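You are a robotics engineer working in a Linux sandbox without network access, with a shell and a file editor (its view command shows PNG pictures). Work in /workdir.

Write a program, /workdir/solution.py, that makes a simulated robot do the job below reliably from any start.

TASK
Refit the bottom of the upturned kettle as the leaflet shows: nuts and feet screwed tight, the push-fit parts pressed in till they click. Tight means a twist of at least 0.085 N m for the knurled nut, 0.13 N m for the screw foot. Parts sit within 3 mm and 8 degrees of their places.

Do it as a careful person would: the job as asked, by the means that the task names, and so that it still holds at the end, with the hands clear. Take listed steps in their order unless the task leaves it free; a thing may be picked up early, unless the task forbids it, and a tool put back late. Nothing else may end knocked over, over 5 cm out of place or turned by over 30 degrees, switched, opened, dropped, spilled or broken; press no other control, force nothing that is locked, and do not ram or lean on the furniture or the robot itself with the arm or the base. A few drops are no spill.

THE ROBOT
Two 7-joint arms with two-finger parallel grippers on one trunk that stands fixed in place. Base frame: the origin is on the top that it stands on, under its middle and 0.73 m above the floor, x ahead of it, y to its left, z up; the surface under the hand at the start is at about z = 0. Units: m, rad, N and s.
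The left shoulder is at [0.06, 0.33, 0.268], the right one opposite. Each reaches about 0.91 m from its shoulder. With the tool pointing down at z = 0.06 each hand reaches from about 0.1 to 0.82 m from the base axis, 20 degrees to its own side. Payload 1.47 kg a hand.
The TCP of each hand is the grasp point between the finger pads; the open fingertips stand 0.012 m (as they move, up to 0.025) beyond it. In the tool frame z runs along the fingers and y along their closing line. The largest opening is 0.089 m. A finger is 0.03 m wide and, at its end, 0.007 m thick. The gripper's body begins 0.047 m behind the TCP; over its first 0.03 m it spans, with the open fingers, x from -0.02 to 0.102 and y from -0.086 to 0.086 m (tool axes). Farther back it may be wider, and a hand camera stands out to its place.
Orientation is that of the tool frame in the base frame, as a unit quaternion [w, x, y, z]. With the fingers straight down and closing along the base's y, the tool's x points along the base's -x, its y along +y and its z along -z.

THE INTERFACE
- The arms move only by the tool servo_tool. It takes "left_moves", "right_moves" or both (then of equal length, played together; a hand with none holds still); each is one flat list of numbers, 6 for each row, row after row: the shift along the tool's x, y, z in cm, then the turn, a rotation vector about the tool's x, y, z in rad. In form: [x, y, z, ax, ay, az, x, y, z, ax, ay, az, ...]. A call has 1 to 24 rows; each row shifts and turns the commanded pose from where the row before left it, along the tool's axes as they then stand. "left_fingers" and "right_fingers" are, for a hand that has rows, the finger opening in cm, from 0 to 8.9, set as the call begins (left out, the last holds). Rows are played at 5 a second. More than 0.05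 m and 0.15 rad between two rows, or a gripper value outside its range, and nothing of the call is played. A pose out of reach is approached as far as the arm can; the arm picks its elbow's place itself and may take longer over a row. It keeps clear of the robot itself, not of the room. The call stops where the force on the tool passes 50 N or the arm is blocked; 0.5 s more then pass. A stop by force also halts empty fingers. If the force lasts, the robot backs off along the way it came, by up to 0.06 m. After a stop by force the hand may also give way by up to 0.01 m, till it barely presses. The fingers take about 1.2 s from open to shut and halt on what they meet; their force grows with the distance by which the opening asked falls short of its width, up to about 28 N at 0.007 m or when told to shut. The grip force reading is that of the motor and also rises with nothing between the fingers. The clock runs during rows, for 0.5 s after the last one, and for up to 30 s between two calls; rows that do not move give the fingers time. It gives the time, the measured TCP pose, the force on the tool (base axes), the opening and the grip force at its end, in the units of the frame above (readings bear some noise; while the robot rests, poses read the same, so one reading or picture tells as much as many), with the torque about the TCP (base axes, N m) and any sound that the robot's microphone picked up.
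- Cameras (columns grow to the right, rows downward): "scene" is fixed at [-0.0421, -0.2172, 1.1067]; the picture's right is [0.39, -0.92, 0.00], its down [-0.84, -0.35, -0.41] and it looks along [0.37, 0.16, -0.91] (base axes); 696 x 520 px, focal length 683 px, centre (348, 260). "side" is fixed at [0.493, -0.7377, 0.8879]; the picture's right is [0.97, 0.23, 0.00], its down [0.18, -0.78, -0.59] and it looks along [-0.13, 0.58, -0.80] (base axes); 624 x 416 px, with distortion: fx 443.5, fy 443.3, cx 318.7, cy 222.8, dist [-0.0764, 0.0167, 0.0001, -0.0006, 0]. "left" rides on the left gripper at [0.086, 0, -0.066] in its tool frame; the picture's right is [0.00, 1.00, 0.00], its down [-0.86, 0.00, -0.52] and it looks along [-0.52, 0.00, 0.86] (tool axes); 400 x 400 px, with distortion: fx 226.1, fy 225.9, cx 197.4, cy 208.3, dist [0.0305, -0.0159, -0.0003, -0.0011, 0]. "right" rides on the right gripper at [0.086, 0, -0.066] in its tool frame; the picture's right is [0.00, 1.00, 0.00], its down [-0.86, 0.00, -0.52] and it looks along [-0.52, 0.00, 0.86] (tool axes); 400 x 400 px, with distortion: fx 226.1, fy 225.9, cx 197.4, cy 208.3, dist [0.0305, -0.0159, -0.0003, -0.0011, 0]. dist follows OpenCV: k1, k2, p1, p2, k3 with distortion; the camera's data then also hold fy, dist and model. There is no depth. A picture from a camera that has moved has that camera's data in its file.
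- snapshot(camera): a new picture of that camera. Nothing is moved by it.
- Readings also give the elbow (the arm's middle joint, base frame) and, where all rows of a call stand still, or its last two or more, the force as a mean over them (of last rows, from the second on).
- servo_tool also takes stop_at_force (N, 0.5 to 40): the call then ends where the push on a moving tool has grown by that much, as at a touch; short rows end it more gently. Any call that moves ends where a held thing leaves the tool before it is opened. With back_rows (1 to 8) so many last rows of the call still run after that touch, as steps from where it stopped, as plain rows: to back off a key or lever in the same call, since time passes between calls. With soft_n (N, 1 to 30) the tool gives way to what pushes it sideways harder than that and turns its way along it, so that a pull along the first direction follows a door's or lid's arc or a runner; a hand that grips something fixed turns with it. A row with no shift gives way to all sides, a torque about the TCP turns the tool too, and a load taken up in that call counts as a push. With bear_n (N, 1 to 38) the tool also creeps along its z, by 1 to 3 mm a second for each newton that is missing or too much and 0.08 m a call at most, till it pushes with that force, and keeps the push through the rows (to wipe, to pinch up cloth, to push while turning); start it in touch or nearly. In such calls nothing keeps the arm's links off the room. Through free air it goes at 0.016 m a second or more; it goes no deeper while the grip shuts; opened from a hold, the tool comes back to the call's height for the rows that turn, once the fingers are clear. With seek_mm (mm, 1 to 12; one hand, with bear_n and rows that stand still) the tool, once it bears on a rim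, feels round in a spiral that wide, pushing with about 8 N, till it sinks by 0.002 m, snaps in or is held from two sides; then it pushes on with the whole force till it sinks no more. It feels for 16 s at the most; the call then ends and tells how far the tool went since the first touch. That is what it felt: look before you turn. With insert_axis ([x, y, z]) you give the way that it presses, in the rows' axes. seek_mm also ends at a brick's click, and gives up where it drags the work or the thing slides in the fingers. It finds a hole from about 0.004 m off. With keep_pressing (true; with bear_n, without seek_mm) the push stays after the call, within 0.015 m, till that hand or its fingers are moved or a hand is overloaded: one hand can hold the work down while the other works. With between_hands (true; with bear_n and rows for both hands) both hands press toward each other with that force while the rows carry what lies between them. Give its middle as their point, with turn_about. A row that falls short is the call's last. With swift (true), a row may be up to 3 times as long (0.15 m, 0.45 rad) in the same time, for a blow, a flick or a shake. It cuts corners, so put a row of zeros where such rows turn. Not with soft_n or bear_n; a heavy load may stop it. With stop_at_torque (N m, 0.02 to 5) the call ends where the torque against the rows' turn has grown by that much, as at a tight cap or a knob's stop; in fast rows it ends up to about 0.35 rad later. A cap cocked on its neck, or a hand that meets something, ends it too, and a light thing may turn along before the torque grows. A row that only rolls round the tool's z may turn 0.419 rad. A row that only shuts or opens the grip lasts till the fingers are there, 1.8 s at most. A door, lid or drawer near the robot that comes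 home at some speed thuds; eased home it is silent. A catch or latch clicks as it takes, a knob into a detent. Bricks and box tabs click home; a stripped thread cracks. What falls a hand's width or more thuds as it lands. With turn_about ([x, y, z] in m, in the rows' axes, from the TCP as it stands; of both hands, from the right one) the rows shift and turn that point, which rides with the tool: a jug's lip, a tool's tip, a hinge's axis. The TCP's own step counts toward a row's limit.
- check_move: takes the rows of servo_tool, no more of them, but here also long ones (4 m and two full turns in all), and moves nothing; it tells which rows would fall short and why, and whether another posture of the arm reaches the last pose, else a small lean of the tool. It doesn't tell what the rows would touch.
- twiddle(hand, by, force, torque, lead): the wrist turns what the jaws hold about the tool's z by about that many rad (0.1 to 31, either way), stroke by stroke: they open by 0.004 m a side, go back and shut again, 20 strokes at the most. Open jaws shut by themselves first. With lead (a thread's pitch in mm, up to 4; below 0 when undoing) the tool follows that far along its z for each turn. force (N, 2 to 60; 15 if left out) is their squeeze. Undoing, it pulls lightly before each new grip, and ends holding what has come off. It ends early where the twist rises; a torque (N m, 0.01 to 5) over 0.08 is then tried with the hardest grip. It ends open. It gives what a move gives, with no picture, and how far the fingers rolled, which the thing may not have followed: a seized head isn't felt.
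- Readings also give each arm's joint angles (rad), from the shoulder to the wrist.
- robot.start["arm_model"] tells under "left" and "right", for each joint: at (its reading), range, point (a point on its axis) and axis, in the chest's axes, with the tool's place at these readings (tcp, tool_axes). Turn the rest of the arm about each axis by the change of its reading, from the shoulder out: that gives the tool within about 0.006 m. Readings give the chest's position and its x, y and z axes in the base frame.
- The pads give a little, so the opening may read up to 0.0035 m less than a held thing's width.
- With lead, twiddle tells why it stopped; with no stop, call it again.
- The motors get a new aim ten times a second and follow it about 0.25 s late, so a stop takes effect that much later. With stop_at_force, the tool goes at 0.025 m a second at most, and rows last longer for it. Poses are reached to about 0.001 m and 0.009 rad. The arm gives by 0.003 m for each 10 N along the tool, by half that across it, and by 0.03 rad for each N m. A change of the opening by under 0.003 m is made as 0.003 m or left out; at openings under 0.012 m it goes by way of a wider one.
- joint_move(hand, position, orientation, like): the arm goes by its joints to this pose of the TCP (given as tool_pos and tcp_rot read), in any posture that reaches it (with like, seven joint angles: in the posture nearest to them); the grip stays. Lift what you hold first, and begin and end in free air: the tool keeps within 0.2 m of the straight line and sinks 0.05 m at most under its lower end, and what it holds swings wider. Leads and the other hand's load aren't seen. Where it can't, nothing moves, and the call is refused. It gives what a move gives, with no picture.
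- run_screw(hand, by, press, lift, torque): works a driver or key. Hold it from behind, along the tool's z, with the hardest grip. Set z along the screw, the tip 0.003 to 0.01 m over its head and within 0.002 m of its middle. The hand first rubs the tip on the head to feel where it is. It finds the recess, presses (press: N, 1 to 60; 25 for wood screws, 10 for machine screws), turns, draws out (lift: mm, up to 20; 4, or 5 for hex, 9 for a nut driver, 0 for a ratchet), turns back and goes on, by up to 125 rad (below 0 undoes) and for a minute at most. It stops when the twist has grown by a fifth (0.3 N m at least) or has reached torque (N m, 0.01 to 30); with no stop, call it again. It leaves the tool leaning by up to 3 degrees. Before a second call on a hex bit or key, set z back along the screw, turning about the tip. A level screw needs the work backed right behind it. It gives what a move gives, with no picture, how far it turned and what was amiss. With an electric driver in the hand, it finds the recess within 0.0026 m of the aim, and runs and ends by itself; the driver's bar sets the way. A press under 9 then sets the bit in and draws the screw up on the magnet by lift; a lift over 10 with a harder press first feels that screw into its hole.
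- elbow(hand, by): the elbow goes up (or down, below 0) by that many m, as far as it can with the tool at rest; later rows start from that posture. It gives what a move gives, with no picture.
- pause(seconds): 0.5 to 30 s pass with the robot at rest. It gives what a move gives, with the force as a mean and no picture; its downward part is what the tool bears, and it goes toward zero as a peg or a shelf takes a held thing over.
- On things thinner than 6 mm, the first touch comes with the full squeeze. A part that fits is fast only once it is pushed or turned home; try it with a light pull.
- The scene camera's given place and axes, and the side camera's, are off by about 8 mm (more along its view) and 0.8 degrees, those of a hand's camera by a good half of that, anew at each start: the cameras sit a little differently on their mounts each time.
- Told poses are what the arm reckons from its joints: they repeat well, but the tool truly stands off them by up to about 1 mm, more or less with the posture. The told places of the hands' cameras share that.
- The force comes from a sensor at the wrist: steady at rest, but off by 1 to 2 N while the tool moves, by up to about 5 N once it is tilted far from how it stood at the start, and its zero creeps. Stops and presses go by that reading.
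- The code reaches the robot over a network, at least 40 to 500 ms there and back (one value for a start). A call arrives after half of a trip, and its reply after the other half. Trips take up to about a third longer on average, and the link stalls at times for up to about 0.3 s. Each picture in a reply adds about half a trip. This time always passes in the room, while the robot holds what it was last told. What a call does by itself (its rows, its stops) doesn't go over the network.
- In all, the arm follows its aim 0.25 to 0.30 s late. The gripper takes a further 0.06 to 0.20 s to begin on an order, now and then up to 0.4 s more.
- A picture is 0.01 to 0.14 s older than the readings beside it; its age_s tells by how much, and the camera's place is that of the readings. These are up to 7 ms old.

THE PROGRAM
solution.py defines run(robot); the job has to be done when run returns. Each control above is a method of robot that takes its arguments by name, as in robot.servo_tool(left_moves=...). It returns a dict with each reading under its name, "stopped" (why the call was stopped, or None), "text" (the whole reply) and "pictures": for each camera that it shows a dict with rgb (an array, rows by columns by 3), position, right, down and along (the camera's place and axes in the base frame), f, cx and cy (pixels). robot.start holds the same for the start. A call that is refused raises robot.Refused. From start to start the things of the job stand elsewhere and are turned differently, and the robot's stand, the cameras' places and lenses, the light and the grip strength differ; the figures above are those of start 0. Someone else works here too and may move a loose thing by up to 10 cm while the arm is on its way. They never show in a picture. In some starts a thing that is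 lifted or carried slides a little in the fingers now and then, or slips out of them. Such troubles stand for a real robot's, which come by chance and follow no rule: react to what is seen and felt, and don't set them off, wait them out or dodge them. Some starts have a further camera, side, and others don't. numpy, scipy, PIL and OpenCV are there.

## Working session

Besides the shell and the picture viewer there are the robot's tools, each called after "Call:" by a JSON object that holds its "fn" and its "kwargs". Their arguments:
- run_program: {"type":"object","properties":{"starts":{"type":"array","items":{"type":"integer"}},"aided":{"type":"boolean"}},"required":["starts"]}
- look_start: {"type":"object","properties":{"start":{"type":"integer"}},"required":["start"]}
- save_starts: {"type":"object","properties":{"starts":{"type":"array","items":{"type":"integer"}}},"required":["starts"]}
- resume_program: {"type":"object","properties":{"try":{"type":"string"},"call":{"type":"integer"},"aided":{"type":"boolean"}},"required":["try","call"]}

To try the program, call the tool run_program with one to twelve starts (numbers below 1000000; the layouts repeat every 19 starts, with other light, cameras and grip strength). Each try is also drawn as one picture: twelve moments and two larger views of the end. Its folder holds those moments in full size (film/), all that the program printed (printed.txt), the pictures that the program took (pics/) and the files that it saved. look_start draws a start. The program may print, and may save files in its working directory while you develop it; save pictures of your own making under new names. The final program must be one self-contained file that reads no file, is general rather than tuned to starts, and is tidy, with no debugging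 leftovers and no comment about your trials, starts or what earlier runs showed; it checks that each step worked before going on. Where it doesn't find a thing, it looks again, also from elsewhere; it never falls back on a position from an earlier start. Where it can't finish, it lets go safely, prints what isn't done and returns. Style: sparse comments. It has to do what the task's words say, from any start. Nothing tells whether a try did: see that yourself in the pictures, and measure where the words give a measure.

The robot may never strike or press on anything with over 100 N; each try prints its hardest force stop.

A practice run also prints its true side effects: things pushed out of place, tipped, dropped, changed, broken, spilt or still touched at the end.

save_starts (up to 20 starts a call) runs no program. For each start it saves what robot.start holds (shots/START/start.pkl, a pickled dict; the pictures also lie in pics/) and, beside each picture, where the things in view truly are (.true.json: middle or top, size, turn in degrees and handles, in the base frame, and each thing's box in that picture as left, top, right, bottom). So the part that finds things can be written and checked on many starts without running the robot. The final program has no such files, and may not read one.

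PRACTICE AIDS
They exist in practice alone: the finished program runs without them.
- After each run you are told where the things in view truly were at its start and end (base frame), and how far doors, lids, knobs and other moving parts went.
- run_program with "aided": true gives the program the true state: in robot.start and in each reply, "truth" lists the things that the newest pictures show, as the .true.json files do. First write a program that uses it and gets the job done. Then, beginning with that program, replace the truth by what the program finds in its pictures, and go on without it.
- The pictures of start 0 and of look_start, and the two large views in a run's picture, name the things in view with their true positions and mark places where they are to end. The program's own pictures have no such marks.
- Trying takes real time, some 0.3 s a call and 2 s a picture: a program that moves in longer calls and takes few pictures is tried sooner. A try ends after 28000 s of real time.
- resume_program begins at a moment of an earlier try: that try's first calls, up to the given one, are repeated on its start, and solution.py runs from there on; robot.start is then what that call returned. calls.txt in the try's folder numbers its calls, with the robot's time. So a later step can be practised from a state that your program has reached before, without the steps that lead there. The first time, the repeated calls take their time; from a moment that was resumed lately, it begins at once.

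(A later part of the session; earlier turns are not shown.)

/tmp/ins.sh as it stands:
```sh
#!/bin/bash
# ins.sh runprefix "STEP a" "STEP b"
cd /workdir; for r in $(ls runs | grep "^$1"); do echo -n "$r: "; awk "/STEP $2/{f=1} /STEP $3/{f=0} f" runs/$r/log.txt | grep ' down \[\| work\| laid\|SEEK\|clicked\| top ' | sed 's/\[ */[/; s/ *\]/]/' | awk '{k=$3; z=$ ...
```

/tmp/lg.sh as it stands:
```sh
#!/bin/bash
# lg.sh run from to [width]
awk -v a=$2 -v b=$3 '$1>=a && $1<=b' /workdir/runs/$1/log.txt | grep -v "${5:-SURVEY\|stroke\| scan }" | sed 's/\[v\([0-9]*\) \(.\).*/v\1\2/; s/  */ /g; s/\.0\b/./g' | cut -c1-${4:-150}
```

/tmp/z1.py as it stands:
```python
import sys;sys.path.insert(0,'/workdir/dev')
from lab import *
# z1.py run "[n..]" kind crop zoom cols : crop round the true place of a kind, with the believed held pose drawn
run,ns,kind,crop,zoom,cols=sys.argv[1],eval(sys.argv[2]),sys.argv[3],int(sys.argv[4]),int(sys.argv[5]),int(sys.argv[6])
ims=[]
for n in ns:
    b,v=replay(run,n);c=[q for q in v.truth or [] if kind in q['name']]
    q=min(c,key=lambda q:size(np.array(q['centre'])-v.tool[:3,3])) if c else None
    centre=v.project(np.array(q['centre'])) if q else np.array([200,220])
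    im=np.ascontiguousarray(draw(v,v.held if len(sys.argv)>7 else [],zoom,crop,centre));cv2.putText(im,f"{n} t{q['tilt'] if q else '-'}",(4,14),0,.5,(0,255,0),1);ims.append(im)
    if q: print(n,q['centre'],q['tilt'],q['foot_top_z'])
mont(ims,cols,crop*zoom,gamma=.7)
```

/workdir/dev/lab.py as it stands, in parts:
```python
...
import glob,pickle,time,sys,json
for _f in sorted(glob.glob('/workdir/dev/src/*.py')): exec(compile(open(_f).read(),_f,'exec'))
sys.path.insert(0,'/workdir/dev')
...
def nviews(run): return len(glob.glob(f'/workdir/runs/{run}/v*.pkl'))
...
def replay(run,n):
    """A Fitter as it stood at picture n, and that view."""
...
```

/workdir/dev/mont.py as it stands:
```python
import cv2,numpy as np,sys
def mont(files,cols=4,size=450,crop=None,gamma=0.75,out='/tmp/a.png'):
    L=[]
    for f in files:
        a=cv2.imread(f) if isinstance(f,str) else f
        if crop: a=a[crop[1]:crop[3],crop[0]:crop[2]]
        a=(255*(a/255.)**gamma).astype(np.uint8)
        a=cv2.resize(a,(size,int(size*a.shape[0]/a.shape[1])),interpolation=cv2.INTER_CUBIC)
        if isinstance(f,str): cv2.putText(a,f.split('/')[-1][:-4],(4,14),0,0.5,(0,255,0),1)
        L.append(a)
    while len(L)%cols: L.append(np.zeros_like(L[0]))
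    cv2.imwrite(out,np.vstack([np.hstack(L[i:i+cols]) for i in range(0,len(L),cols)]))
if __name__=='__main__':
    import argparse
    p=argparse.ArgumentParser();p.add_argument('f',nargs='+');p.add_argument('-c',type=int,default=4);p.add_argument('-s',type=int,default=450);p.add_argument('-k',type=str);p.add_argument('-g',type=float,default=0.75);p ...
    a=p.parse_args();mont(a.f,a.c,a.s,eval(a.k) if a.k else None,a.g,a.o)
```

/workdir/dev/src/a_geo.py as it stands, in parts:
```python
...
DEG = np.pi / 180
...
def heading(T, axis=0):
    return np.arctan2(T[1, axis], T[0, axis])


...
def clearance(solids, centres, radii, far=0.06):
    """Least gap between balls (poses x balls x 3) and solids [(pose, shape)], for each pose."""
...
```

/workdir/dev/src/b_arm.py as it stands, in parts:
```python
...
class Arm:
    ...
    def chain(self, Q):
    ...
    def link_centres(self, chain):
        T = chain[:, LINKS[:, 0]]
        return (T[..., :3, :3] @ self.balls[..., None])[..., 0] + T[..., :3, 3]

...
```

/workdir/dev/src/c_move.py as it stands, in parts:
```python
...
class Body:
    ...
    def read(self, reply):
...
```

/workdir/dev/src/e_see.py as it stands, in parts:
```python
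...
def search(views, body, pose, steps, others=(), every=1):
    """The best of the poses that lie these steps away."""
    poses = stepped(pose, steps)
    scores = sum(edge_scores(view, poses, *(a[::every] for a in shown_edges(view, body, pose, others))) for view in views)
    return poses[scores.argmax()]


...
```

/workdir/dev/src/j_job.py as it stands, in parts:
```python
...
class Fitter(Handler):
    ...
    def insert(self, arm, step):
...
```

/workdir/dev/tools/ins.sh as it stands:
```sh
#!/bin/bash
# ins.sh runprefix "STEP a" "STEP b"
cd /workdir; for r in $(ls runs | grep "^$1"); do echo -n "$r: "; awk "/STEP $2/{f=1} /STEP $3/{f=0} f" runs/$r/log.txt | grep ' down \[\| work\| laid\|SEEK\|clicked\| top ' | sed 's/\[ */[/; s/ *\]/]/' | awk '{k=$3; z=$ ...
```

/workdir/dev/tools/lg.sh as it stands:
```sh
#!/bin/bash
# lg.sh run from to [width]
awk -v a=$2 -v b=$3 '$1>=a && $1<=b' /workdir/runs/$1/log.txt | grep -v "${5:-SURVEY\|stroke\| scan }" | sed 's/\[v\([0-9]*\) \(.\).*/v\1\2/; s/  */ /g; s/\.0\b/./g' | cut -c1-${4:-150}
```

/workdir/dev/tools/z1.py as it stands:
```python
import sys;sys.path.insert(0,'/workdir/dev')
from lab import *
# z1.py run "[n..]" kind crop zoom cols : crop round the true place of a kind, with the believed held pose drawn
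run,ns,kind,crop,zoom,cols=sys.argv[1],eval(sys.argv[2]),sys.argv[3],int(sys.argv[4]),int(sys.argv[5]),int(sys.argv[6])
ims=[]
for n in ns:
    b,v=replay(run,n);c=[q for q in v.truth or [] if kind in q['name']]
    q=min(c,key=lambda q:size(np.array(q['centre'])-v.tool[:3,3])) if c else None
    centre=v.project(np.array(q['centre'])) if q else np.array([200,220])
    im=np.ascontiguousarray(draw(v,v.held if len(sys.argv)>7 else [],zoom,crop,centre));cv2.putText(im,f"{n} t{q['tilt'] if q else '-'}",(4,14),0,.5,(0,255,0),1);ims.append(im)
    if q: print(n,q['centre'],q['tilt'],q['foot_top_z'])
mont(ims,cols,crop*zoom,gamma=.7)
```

```bash
cd /workdir && for p in 033 034 035 039; do /tmp/ins.sh $p "vent" "XXX" | grep -v ": $" | cut -c1-170; done; sed -n 95,251p dev/src/e_see.py
```

```text
033_start1: d:1.3 c1:0. 
033_start6: d:2. c1:0.7 
034_start14: d:1.3 c1:-0. 
034_start3: d:1.4 c1:-0.1 
035_start10: d:1.4 c1:0. 
035_start11: d:1.4 c1:-0.3 
035_start12: d:1.3 c1:0.4 
035_start13: d:1.4 c1:0. 
035_start15: d:1.5 c1:0.5 
035_start16: d:1.3 c1:-0.4 
035_start5: d:1.3 c1:0.2 
035_start7: d:1.3 c1:0.1 
035_start9: d:1.4 c1:-0.1 
039_start45: d:1.5 c1:0.1 
039_start46: d:3.3 w7:3.2 w10:3.2 S:3.2 w7:3.2 w10:3.1 w13:3.1 w16:3. S:3.4 w7:3.4 w10:3.1 w13:3. w16:2.9 w19:2.8 S:3.9 w7:3.9 w10:3.9 w13:3.7 w16:3.6 w19:3.4 d:1.7 c1:0.
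039_start55: d:1.4 c1:-0.6 

def sample(image, pixels, how=cv2.INTER_LINEAR):
    flat = pixels.reshape(-1, 2).astype(np.float32)
    count = len(flat)
    grid = np.resize(flat, (count // 1000 + 1, min(count + 1, 1000), 2)) if count else np.zeros((1, 1, 2), np.float32)
    out = cv2.remap(image, grid, None, how, borderMode=cv2.BORDER_REPLICATE)
    return out.reshape((-1,) + image.shape[2:])[:count].reshape(pixels.shape[:-1] + image.shape[2:])


def outline(prism, spacing):
    x, y, hx, hy, r = prism[:5]
    points, normals = [], []
    for i, corner in enumerate(np.array([(1, 1), (-1, 1), (-1, -1), (1, -1)]) * (hx - r, hy - r)):
        count = max(int(round(r * np.pi / 2 / spacing)), 3 if hx == hy == r else 0)
        angle = (i + (np.arange(count) + 0.5) / max(count, 1)) * np.pi / 2
        out = np.c_[np.cos(angle), np.sin(angle)]
        side = np.round([np.cos((i + 1) * np.pi / 2), np.sin((i + 1) * np.pi / 2)])
        run = corner * (2 * np.abs(side) - 2)
        count = int(np.ceil(size(run) / spacing))
        points += [corner + out * r, corner + side * r + run * ((np.arange(count) + 0.5) / max(count, 1))[:, None]]
        normals += [out, np.tile(side, (count, 1))]
    return np.vstack(points) + (x, y), np.vstack(normals)


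def edges(body, eye, spacing):
    """Points and directions of the rims and flanks of a shape that show from the eye."""
    points, along = [], []
    for prism in body:
        x, y, hx, hy, r, z0, z1, cut = prism
        step = spacing * (1 + min(hx, hy) / 0.04)
        rim, out = outline(prism, step)
        for z in {z0, z1, *([h for h in body[body[:, 7] == 0, 5:7].ravel() if z0 < h < z1] if cut else [])}:
            points.append(np.c_[rim, np.full(len(rim), z)])
            along.append(np.c_[-out[:, 1], out[:, 0], np.zeros(len(rim))])
        corners = np.array([(x + a * (hx - r), y + b * (hy - r)) for a in (-1, 1) for b in (-1, 1)]) - eye[:2]
        if cut or size(corners).min() <= r:
            continue
        middle = np.arctan2(y - eye[1], x - eye[0])
        angle, half = wrap(np.arctan2(corners[:, 1], corners[:, 0]) - middle), np.arcsin(r / size(corners))
        heights = np.arange(z0 + step / 2, z1, step)
        for s in (-1, 1):
            j = np.argmax(s * angle + half)
            a = middle + angle[j] + s * half[j]
            flank = eye[:2] + size(corners[j]) * np.cos(half[j]) * np.array([np.cos(a), np.sin(a)])
            points.append(np.c_[np.tile(flank, (len(heights), 1)), heights])
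            along.append(np.tile(UP, (len(heights), 1)))
    points, along = np.vstack(points), np.vstack(along)
    keep = np.abs(depth(body, points)) < 0.06 * MM
    keep[keep] = ~blocked(body, points[keep], eye)
    return points[keep], along[keep]


def shown_edges(view, body, pose, others=()):
    eye = carry(inv(pose), view.pose[:3, 3])
    points, along = edges(body, eye, 2.2 * size(eye) / view.focus[0])
    seen = view.sees(carry(pose, points), others)
    return points[seen], along[seen]


def across(view, pose, points, along):
    """Pixels of edge points and the directions across the edges there."""
    pixels = view.project(carry(pose, points))
    run = view.project(carry(pose, points + along * 1e-4)) - pixels
    return pixels, run[..., ::-1] * (1, -1) / (size(run)[..., None] + 1e-9)


def edge_scores(view, poses, points, along):
    """How well the edges of a shape show in the picture, from 0 to 1, for each pose."""
    if not len(points):
        return np.zeros(len(poses))
    pixels, normals = across(view, poses, points, along)
    slopes = np.stack([sample(view.slopes[..., k:k + 3], pixels) for k in (0, 3)], -1)
    strong = size((slopes * normals[..., None, :]).sum(-1))
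    wrong = size((slopes * normals[..., None, ::-1] * (1, -1)).sum(-1))
    net = np.maximum(strong - wrong, 0) * view.holds(pixels)
    return (net / (net + 8)).mean(-1)


def nearest_edges(view, pixels, normals, reach):
    steps = np.arange(-reach - 1, reach + 1.01, 0.5)
    line = pixels[:, None] + normals[:, None] * steps[:, None]
    side = normals[:, None, ::-1] * (1, -1)
    profile = sum(sample(view.soft, line + k * side, cv2.INTER_CUBIC) for k in (-1, 0, 1)) / 3
    slope, steps = size(profile[:, 2:] - profile[:, :-2]), steps[1:-1]
    peaks = slope[:, 1:-1] * ((slope[:, 1:-1] >= slope[:, 2:]) & (slope[:, 1:-1] >= slope[:, :-2]))
    i, j = np.arange(len(pixels)), (peaks * np.exp(-1.4 * (steps[1:-1] / reach) ** 2)).argmax(1) + 1
    a, b, c = slope[i, j - 1], slope[i, j], slope[i, j + 1]
    offset = steps[j] + 0.25 * np.clip((a - c) / np.minimum(a - 2 * b + c, -1e-6), -1, 1)
    return offset, np.clip((peaks[i, j - 1] - 2.5) / 18, 0, 1)


def nudged(pose, step):
    """Shifts a pose and turns it about its own origin, both along the base's axes."""
    out = spin(*step[3:]) @ pose
    out[:3, 3] = pose[:3, 3] + step[:3]
    return out


FLAT = np.array([(1, 0, 0, 0, 0, 0), (0, 1, 0, 0, 0, 0), (0, 0, 0, 0, 0, 1)], float)


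def refine(views, body, pose, freedom=FLAT, others=(), reaches=(3, 2, 1.5, 1.5), lens=None):
    """Fits a pose to the edges in pictures. Returns it, the share of edges that agree, and the lens if one is fitted too."""
    scale = np.where(size(freedom[:, :3]) > 0.5, 1e-4, 1e-4 / size(np.subtract(*bounds(body))) * 2)
    agree = 0.0
    for count, reach in enumerate(reaches):
        if count % 2 == 0:
            shown = [shown_edges(view, body, pose, others) for view in views]
        rows, errors, weights = [], [], []
        for view, (points, along) in zip(views, shown):
            pixels, normals = across(view, pose, points, along)
            offset, weight = nearest_edges(view, pixels, normals, reach)
            tried = [inv(view.pose) @ nudged(pose, step) for step in freedom * scale[:, None]]
            if lens is not None:
                tried += [inv(view.pose @ frame(step[:3], step[3:])) @ pose for step in LENS_STEPS]
            rows.append(((view.pixels(carry(np.array(tried), points)) - pixels) * normals).sum(-1).T)
            errors.append(offset)
            weights.append(weight)
        J, error, weight = np.vstack(rows), np.concatenate(errors), np.concatenate(weights)
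        if len(error) < 8:
            return pose, 0.0, lens
        step = np.zeros(J.shape[1])
        for width in (reach / 2, reach / 3, 0.5, 0.4):
            left = error - J @ step
            w = weight / (1 + (left / width) ** 2)
            step = np.linalg.solve(J.T @ (J * w[:, None]) + 2e-3 * np.eye(len(step)), J.T @ (w * error))
        agree = np.mean((np.abs(error - J @ step) < 0.8) * np.minimum(3 * weight, 1))
        pose = nudged(pose, (step[:len(scale)] * scale) @ freedom)
        if lens is not None:
            change = step[len(scale):] @ LENS_STEPS
            lens = lens @ frame(change[:3], change[3:])
            for view in views:
                view.pose = view.told @ lens
    return pose, agree, lens


LENS_STEPS = np.diag([1e-4] * 3 + [5e-4] * 3)


def stepped(pose, steps):
    poses = np.tile(pose, (len(steps), 1, 1))
    poses[:, :3, :3] = Rotation.from_rotvec(steps[:, 3:]).as_matrix() @ pose[:3, :3]
    poses[:, :3, 3] += steps[:, :3]
    return poses


def search(views, body, pose, steps, others=(), every=1):
    """The best of the poses that lie these steps away."""
    poses = stepped(pose, steps)
    scores = sum(edge_scores(view, poses, *(a[::every] for a in shown_edges(view, body, pose, others))) for view in views)
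    return poses[scores.argmax()]


def grid(freedom, *spans):
    """All steps of (extent, spacing) along each freedom."""
    ranges = [np.arange(-round(extent / step), round(extent / step) + 1) * step for extent, step in spans]
    return np.array(list(itertools.product(*ranges))) @ freedom[:len(spans)]
```

```bash
cd /workdir && /tmp/lg.sh 039_start46 2170 2241 170 | tail -14; python3 /tmp/z1.py 039_start46 "[142,143,144,145,147,148,149,150]" vent 70 5 4 1
```

```text
 2188.4 1327 plan vent cap right cost 1.59 0.9 lean 20 [0. 0. 1.] [252.8 52.5 6.8] [0. 0. 1.]
 2201.3 1333 v139r
 2201.3 1333 decide 1 False [(1.28, 'vent cap', [0., 0., 1.]), (1.15, 'vent cap', [0., 1., 0.]), (1.08, 'vent cap', [0., 0., -1.]), (0.85, 'ceramic spacer', [0., 1., 0.])
 2201.3 1333 plan vent cap right cost 1.33 0.9 lean 20 [0. 0. 1.] [252.6 53.4 6.8] [0. 0. 1.]
 2211.8 1337 pick width 15.6 of 16. off [ 0.18 0.07 -0.15]
 2213. 1339 v140r
 2221.5 1344 v141r
 2221.5 1344 put [180. 120. 6.8] drop 0. lean 20 1.49
 2229.1 1349 plan vent cap right cost 2.46 1.77 lean 0 final [180. 120. 6.8] [0. 0. 1.]
 2232.2 1352 v142r
 2232.2 1352 decide 1 False [(1.45, 'vent cap', [0., 0., 1.]), (1.33, 'vent cap', [0., 0., 1.]), (1.15, 'vent cap', [0., 0., -1.]), (1., 'vent cap', [0., 1., 0.])]
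 2232.2 1352 plan vent cap right cost 2.39 1.77 lean 0 final [179.9 120. 6.8] [0. 0. 1.]
 2239.6 1356 pick width 15.6 of 16. off [-0.04 -0.03 0.05]
 2240.8 1358 v143r
142 [0.179, 0.12, 0.007] 0 [0.0, 0.013]
143 [0.179, 0.12, 0.007] 0 [0.0, 0.013]
144 [0.302, -0.019, 0.241] 0 [0.234, 0.247]
145 [0.301, -0.02, 0.207] 0 [0.2, 0.213]
147 [0.46, -0.181, 0.007] 0 [0.0, 0.013]
148 [0.46, -0.181, 0.007] 0 [0.0, 0.013]
149 [0.301, -0.019, 0.242] 0 [0.236, 0.249]
150 [0.3, -0.019, 0.208] 0 [0.202, 0.215]
```

View /tmp/a.png

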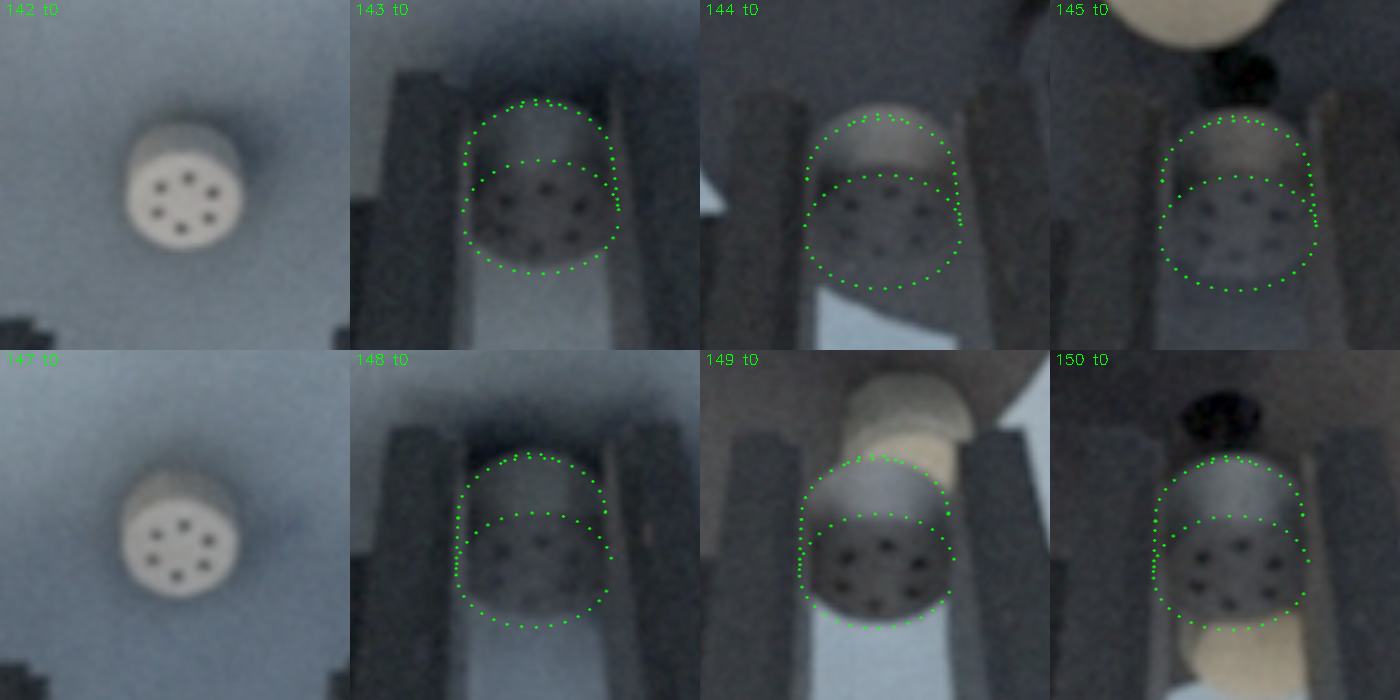

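```bash
cd /workdir && cat > dev/tools/seeks.py <<'E'
import glob,re,sys,numpy as np
rows=[];tot={}
for f in sorted(sum([glob.glob(f'/workdir/runs/{p}') for p in sys.argv[1:]],[])):
    try: L=open(f+'/log.txt').read().split('\n')
    except: continue
    cur=None;step=None;lastv=None
    for l in L+['0 0 STEP end']:
        w=l.split()
        if len(w)<3: continue
        k=w[2]
        if k.startswith('[v'): lastv=int(k[2:])
        if k in('STEP','over') and cur:
            tot.setdefault(cur[1],[]).append(cur[3][0] if cur[3] else '')
            if any(x[0]=='S' or x[0]=='T' for x in cur[3]): rows.append(cur)
            cur=None
        if k=='STEP': step=' '.join(w[3:])
        if k=='over': cur=[f.split('/')[-1].replace('_start',':'),step,lastv,[]]
        if cur and k in('down','SEEK','laid','clicked','top'):
            m=re.search(r'\[([^\]]*)\]',l);v=np.array(m.group(1).split(),float)
            if w[3]=='pressed': cur[3].append('tp%s'%w[4])
            else: cur[3].append(('S(%.1f,%.1f)'%(v[0],v[1]) if k=='SEEK' else k[0]+(w[3]+':' if k=='clicked' else ''))+'%.1f'%v[2])
        if cur and k=='TROUBLE': cur[3].append('T')
for r in sorted(rows,key=lambda r:r[1]): print(r[0],r[1],'v%d'%r[2],' '.join(r[3]))
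for k,v in tot.items(): print(k,len(v),' '.join(x[1:] for x in sorted(v,key=lambda x:float(x[1:] or 0)))[::1] if len(v)<0 else np.percentile([float(x[1:]) for x in v if x[:1]=='d'],[0,10,50,90,100]).round(1))
E
python3 dev/tools/seeks.py '03[345]_*' '039_start[45]*'
```

```text
034:17 blue link v43 d3.5 S(0.1,0.5)0.3 c1:-0.9
035:13 blue link v48 d3.4 S(0.9,-0.5)3.3 S(3.8,1.1)2.1 c1:2.1
034:14 ceramic spacer v23 d12.5 S(-0.2,0.2)0.3 l0.3
034:17 ceramic spacer v19 d12.5 S(1.9,-1.4)-0.1 l-0.1
034:3 ceramic spacer v21 d22.8 S(-0.4,0.7)1.1 l1.0
034:8 ceramic spacer v23 d12.3 S(0.5,1.3)-0.0 l-0.0
034:8 ceramic spacer v28 d13.1 S(-0.6,-0.3)0.7 l0.6
035:12 ceramic spacer v14 d23.6 S(1.3,-0.7)1.7 l1.6
035:4 ceramic spacer v27 d12.6 S(1.0,-0.6)0.2 l0.1
035:4 ceramic spacer v35 d12.6 S(-0.5,-0.1)-0.5 l-0.5
035:5 ceramic spacer v15 d22.4 S(2.1,1.9)0.2 l0.2
039:46 ceramic spacer v18 d13.0 S(2.0,0.5)1.1 l1.1
039:46 ceramic spacer v23 d22.6 S(0.1,0.9)-0.3 l-0.5
033:0 coupler seal v177 d25.6 t23.0 tp-2.76 T
034:17 coupler seal v95 d24.2 t21.9 tp12.34 T
039:45 kettle control v95 d9.4 S(-0.3,1.0)-1.3 l-1.3
034:17 knurled nut v83 d5.6 S(-0.6,0.7)3.3
035:12 knurled nut v69 d6.3 S(0.6,-0.2)3.3
033:0 pilot light v71 d5.0 S(2.6,-1.1)2.9 c1:-1.0
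033:1 pilot light v115 d6.6 S(0.6,0.1)4.1 S(2.2,0.1)2.7 c1:2.7
033:6 pilot light v83 d5.4 S(0.6,0.2)2.7 c1:-1.0
034:14 pilot light v66 d4.6 S(0.8,-0.3)2.5 c1:-1.0
034:17 pilot light v73 d4.7 S(1.1,0.1)2.6 c1:-1.0
034:3 pilot light v65 d4.8 S(0.1,-0.1)2.3 c1:-0.6
034:7 pilot light v79 d5.6 S(-0.4,0.1)4.9 S(-3.5,0.4)5.8 S(-3.1,-0.0)5.4 T
034:7 pilot light v84 d5.4 S(0.4,0.4)4.9 S(-2.5,-0.8)5.3 S(-2.0,2.7)5.8 T
034:7 pilot light v89 d6.0 S(1.7,1.3)4.7 S(-4.0,-4.8)6.0 S(-5.8,-1.6)5.5 T
034:7 pilot light v94 d5.9 S(-1.6,-1.5)4.9 S(-3.1,-1.7)5.5 S(-7.5,0.2)6.5 T
034:7 pilot light v99 d5.7 S(1.1,1.3)4.9 S(-1.0,3.9)4.8 S(-2.7,-5.1)5.6 T
034:7 pilot light v104 d6.4 S(-0.1,-0.3)5.0 S(-0.9,-0.2)4.7 S(0.1,0.3)4.8 T
035:12 pilot light v59 d5.8 S(1.0,0.1)3.5 c1:-0.6
035:15 pilot light v67 d5.6 S(1.8,0.5)4.6 c0:-2.6 t5.1 tp1.98
035:5 pilot light v69 d6.0 S(1.3,-0.2)5.1 c0:-4.4 t5.6 tp0.08
035:7 pilot light v74 d5.6 S(1.5,-0.6)4.8 c0:-3.4 t3.2 tp1.08
039:46 pilot light v69 d5.7 S(0.5,-0.9)4.6 c1:-1.8
039:55 pilot light v73 d6.0 S(0.6,0.3)5.3 c1:-3.9
033:1 screw foot v176 d8.8 S(-0.2,-0.8)5.5
033:6 screw foot v134 d9.1 S(-0.3,0.0)5.6
033:6 screw foot v144 d9.4 S(-0.6,-0.2)5.4
034:14 screw foot v111 d9.2 S(-0.2,0.1)4.7
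034:14 screw foot v120 d7.2 S(-0.9,1.5)4.6
034:3 screw foot v129 d7.3 S(0.4,-0.4)4.7
035:10 screw foot v113 d7.4 S(0.1,-1.0)4.6
035:10 screw foot v120 d8.2 S(-1.4,0.1)4.8
035:12 screw foot v117 d7.8 S(0.1,1.4)4.9
035:13 screw foot v135 d8.5 S(-1.7,0.1)5.3
035:15 screw foot v126 d9.3 S(-2.1,2.2)4.7
035:5 screw foot v129 d7.5 S(-3.1,1.3)5.0
035:7 screw foot v246 d8.5 S(-0.4,-0.9)4.6
035:9 screw foot v124 d8.2 S(-0.5,0.6)4.5
035:9 screw foot v137 d8.0 S(-0.8,-1.3)5.2
039:46 screw foot v132 d8.2 S(-0.4,-0.9)4.4
039:55 screw foot v119 d8.0 S(0.4,0.0)4.8
033:0 steam pipe v58 d12.2 S(0.3,0.2)2.3 l0.2
033:6 steam pipe v64 d5.8 l5.5 T
033:6 steam pipe v69 d5.0 l5.0 T
033:1 switch paddle v181 d6.0 S(-2.7,-2.7)1.8 c1:0.4
034:14 switch paddle v137 d5.8 S(1.2,2.6)0.9 c1:-0.9
039:46 switch paddle v137 d4.4 S(-2.2,-1.0)1.4 c1:-1.1
039:46 vent cap v145 d3.3 S(-2.1,-1.5)3.2 S(-2.8,-3.7)3.4 S(-4.3,4.6)3.9 T
ceramic spacer 47 [-0.6 -0.   0.6 13.  23.6]
thermal cut-out 23 [-1.  -0.8 -0.4  0.3  0.7]
blue link 23 [0.3 0.4 0.6 2.6 3.5]
red link 23 [0.3 0.4 0.6 2.4 3. ]
steam pipe 25 [-0.9 -0.6  4.4  9.5 12.2]
pilot light 26 [4.5 4.6 5.4 6.  6.6]
kettle control 20 [-1.3 -0.9 -0.6  0.1  9.4]
knurled nut 40 [3.4 3.5 3.8 4.6 6.3]
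coupler seal 20 [24.2 24.2 24.4 25.6 28.3]
switch arm 16 [-0.6  0.2  0.6  2.2  2.8]
bottom cover 16 [-0.1 -0.   0.3  0.4  0.5]
screw foot 48 [4.7 4.9 5.2 8.6 9.4]
switch paddle 16 [1.1 1.2 1.5 5.1 6. ]
vent cap 17 [1.3 1.3 1.4 1.8 3.3]
```

```bash
cd /workdir && cat > /tmp/t.py <<'E'
import sys;sys.path.insert(0,'/workdir/dev')
from lab import *
for f in sorted(glob.glob('/workdir/runs/03[59]_*')+glob.glob('/workdir/runs/034_*')):
    run=f.split('/')[-1];N=nviews(run);best={}
    for n in range(12,N+1):
        b,v=replay(run,n);arm=v.arm;links=arm.link_centres(arm.chain(arm.q[None]))
        for i,s in enumerate(b.room):
            g=clearance([s],links[:,5:],arm.radii[5:],0.2)[0];name=['stand','pole','leaf','leaffoot','wall0','wall1','wall2','wall3'][i]
            if g<best.get(name,(9,))[0]: best[name]=(round(g*1000),n,arm.name[0]) if 0 else (g,n,arm.name[0])
    print(run,[(round(heading(w)/DEG),round(1000*w[:3,3]@w[:3,0])) for w in b.walls],{k:(round(g*1000),n,a) for k,(g,n,a) in best.items() if g<0.06})
E
python3 /tmp/t.py; /tmp/lg.sh 039_start55 290 380 150 | grep -v decide; sed -n 1,60p dev/src/b_arm.py
```

```text
034_start14 [(0, 785), (90, 548)] {'wall0': (35, 33, 'r')}
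034_start17 [(0, 787), (90, 493)] {'leaf': (50, 137, 'r'), 'wall0': (35, 157, 'r'), 'wall1': (26, 123, 'l')}
034_start18 [(-4, 751), (91, 532)] {'wall1': (57, 22, 'l')}
034_start3 [(0, 832), (90, 541)] {'leaf': (53, 108, 'r'), 'leaffoot': (56, 108, 'r'), 'wall1': (52, 50, 'l')}
034_start7 [(0, 783), (90, 493)] {'wall0': (29, 17, 'r'), 'wall1': (52, 47, 'l')}
034_start8 [(-45, 632), (45, 845)] {'leaf': (41, 31, 'r'), 'leaffoot': (56, 50, 'l'), 'wall0': (45, 31, 'r')}
035_start10 [(0, 830), (90, 644)] {'leaf': (53, 40, 'l'), 'leaffoot': (55, 40, 'l'), 'wall1': (30, 58, 'l')}
035_start11 [(0, 833), (91, 541)] {'leaf': (48, 64, 'l'), 'leaffoot': (50, 64, 'l'), 'wall1': (52, 62, 'l')}
035_start12 [(0, 834), (91, 541)] {'pole': (53, 38, 'l')}
035_start13 [(0, 834), (90, 544)] {'wall1': (50, 45, 'l')}
035_start15 [(0, 834), (90, 544)] {'wall1': (49, 13, 'l')}
035_start16 [(0, 834), (90, 546)] {'leaf': (32, 24, 'l'), 'leaffoot': (52, 24, 'l'), 'wall1': (56, 17, 'l')}
035_start2 [(0, 785), (90, 592)] {'leaf': (56, 87, 'l')}
035_start4 [(0, 784), (90, 589)] {'wall1': (58, 46, 'l')}
035_start5 [(-1, 835), (91, 591)] {'leaf': (51, 85, 'l'), 'leaffoot': (55, 85, 'l')}
035_start7 [(0, 784), (91, 488)] {'wall1': (58, 60, 'l')}
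035_start8 [(-44, 636), (45, 843)] {'leaf': (41, 31, 'r'), 'leaffoot': (55, 50, 'l'), 'wall0': (46, 30, 'r'), 'wall1': (60, 54, 'l')}
035_start9 [(0, 781), (91, 585)] {'stand': (50, 63, 'l'), 'leaf': (54, 75, 'l')}
039_start45 [(0, 781), (90, 496)] {'wall0': (48, 17, 'r'), 'wall1': (47, 72, 'l')}
039_start46 [(-45, 635), (45, 844)] {'leaf': (43, 26, 'r'), 'leaffoot': (54, 77, 'r'), 'wall0': (49, 26, 'r')}
039_start55 [(0, 782), (90, 492)] {'leaf': (37, 65, 'l'), 'leaffoot': (40, 65, 'l'), 'wall1': (42, 76, 'l')}
039_start62 [(0, 836), (91, 592)] {'leaf': (51, 32, 'l'), 'leaffoot': (55, 32, 'l')}
039_start63 [(0, 835), (90, 542)] {}
039_start67 [(0, 836), (90, 645)] {}
039_start69 [(0, 835), (91, 539)] {}
039_start73 [(0, 834), (91, 541)] {'wall1': (53, 15, 'l')}
 290.3 175 pick width 11.9 of 12. off [-0.68 0.21 -0.52]
 291.5 177 v032r
 303.1 182 v033r
 303.1 182 put [160. 120. 11.5] drop 0. lean 60 1.39
 314.1 189 plan blue link right cost 1.46 0.57 lean 0 final [160. 120. 11.5] [0. 0. 1.]
 318.7 193 v034r
 318.7 193 plan blue link right cost 1.23 0.57 lean 0 final [160.7 120.1 11.5] [0. 0. 1.]
 325.3 196 pick width 11.9 of 12. off [-0.01 -0.08 0.38]
 326.4 198 v035r
 332.6 203 v036r
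 332.6 203 kettle [ 405.53 -119.98] -89.33 0.72
 335.5 206 v037r
 335.5 206 kettle [ 405.47 -120.5 ] -89.38 0.72
 338.1 208 over [-0.17 0.04 8.8 ]
 339.8 209 down [0.13 0.14 0.6 ] limit 3.1
 343.3 213 clicked 1 [ 0.13 0.24 -0.6 ] [-3.8 -3.4 22.1]
 348.8 219 v038r
 348.8 219 kettle [ 404.99 -120.21] -89.62 0.73
 348.8 219 STEP red link
 348.8 219 plan red link right cost 1.2 0.69 lean 0 [0. 1. 0.] [238.7 -55. 6. ] [0. 1. 0.]
 357.1 224 v039r
 363.7 228 v040r
 363.7 228 plan red link right cost 1.2 0.69 lean 0 [0. 1. 0.] [238.4 -54. 6. ] [0. 1. 0.]
 372.8 232 v041r
 372.8 232 plan red link right cost 1.09 0.69 lean 0 [0. 1. 0.] [237.9 -54.2 6. ] [0. 1. 0.]


# ---------------------------------------------------------------- the robot's body

CAMERA = np.array([0.086, 0.0, -0.066])
PAD = 15.5 * MM

# Balls round the links with the arm straight up: link, ahead, outward, up, radius.
LINKS = np.array([
    (0, 0, 0, 20, 64), (0, 0, 0, 95, 56), (0, 0, 0, 165, 56), (1, 0, 0, 225, 56), (1, 0, 0, 272, 58),
    (2, 0, -80, 275, 58), (2, 0, -80, 365, 58), (2, 0, -20, 385, 55), (2, 0, 0, 450, 50),
    (3, 10, -10, 505, 52), (3, 52, -30, 561, 56),
    (4, 52, 55, 561, 54), (4, 5, 55, 605, 54), (4, -30, 55, 635, 54),
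    (4, -25, 0, 650, 50), (4, -25, 0, 705, 48), (4, -25, 0, 755, 48),
    (5, -25, 45, 805, 40), (5, -25, 72, 855, 40), (5, -25, 72, 905, 46),
    (6, -25, 0, 903, 50), (6, -65, 0, 903, 50), (6, -101, 0, 880, 50), (6, -101, 0, 935, 48), (6, -101, 0, 985, 44)])


def fingertip(opening):
    """How far the fingertips stand beyond the TCP."""
    swing = 0.035465 - (0.0889 - opening) / 2
    return np.sqrt(0.055 ** 2 - swing ** 2) - 0.03004


def finger_balls(opening, fine=True):
    tip, gap = fingertip(opening) / MM, opening / 2 / MM
    if fine:
        rows = [(x, gap + y, tip - z, 1) for x in np.linspace(-14.5, 14.5, 7)
                for y, z in ((1, 1), (6, 1), (1, 6), (6, 6), (1, 12), (13, 12), (1, 19), (13, 19), (13, 27), (13, 36))]
    else:
        rows = [(x, gap + y, tip - z, r) for x in (-9, 9) for y, z, r in ((4, 6, 9), (7, 20, 11), (7, 36, 11))]
    return np.array([(x, s * y, z, r) for s in (-1, 1) for x, y, z, r in rows]) * MM


def palm_balls(opening):
    gap = opening / 2 / MM
    rows = [(0, s * y, z, r) for s in (-1, 1) for y, z, r in ((gap + 12, -28, 19), (gap * 0.7 + 33, -46, 22), (gap * 0.8 + 30, -66, 22))]
    rows += [(x, y, z, 17) for x in (-17, 17) for y in (-34, 0, 34) for z in (-63, -95, -130)]
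    rows += [(93, 0, -80, 20), (70, 0, -99, 12), (48, 0, -114, 12), (0, 0, -150, 45)]
    rows += [(-46, y, z, 15) for y in (-10, 10) for z in (-93, -108)]
    return np.array(rows) * MM


class Arm:
    def __init__(self, name, start):
        model = start["arm_model"][name]
        self.name = name
        self.side = 1 if name == "left" else -1
        chest = np.array(start["chest position"])
        self.zero = np.array(model["at"])
        self.low, self.high = np.array(model["range"]).T
        self.pivots = np.array(model["point"]) + chest
        self.axes = np.array(model["axis"]) / size(np.array(model["axis"]))[:, None]
        self.rest = at(*(np.array(model["tcp"]) + chest))
        self.rest[:3, :3] = Rotation.from_matrix(np.array(model["tool_axes"]).T).as_matrix()
        self.skews = np.array([np.cross(np.eye(3), axis) for axis in self.axes])
        self.base = self.pivots[0] * (1, 1, 0)
        upright = self.chain(np.zeros((1, 7)))[0]
        self.balls = np.array([carry(inv(upright[link]), self.base + np.array([x, self.side * y, z]) * MM)
                               for link, x, y, z, _ in LINKS])
```

```bash
cd /workdir && ls shots/55/pics; python3 -c "
import cv2,numpy as np
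a=cv2.imread('shots/55/pics/000_scene.png');b=cv2.imread('shots/55/pics/000_side.png');b=cv2.resize(b,(780,520));cv2.imwrite('/tmp/a.png',np.hstack([a,b]))"
```

```text
000_left.json
000_left.png
000_left.true.json
000_right.json
000_right.png
000_right.true.json
000_scene.json
000_scene.png
000_scene.true.json
000_side.json
000_side.png
000_side.true.json
```

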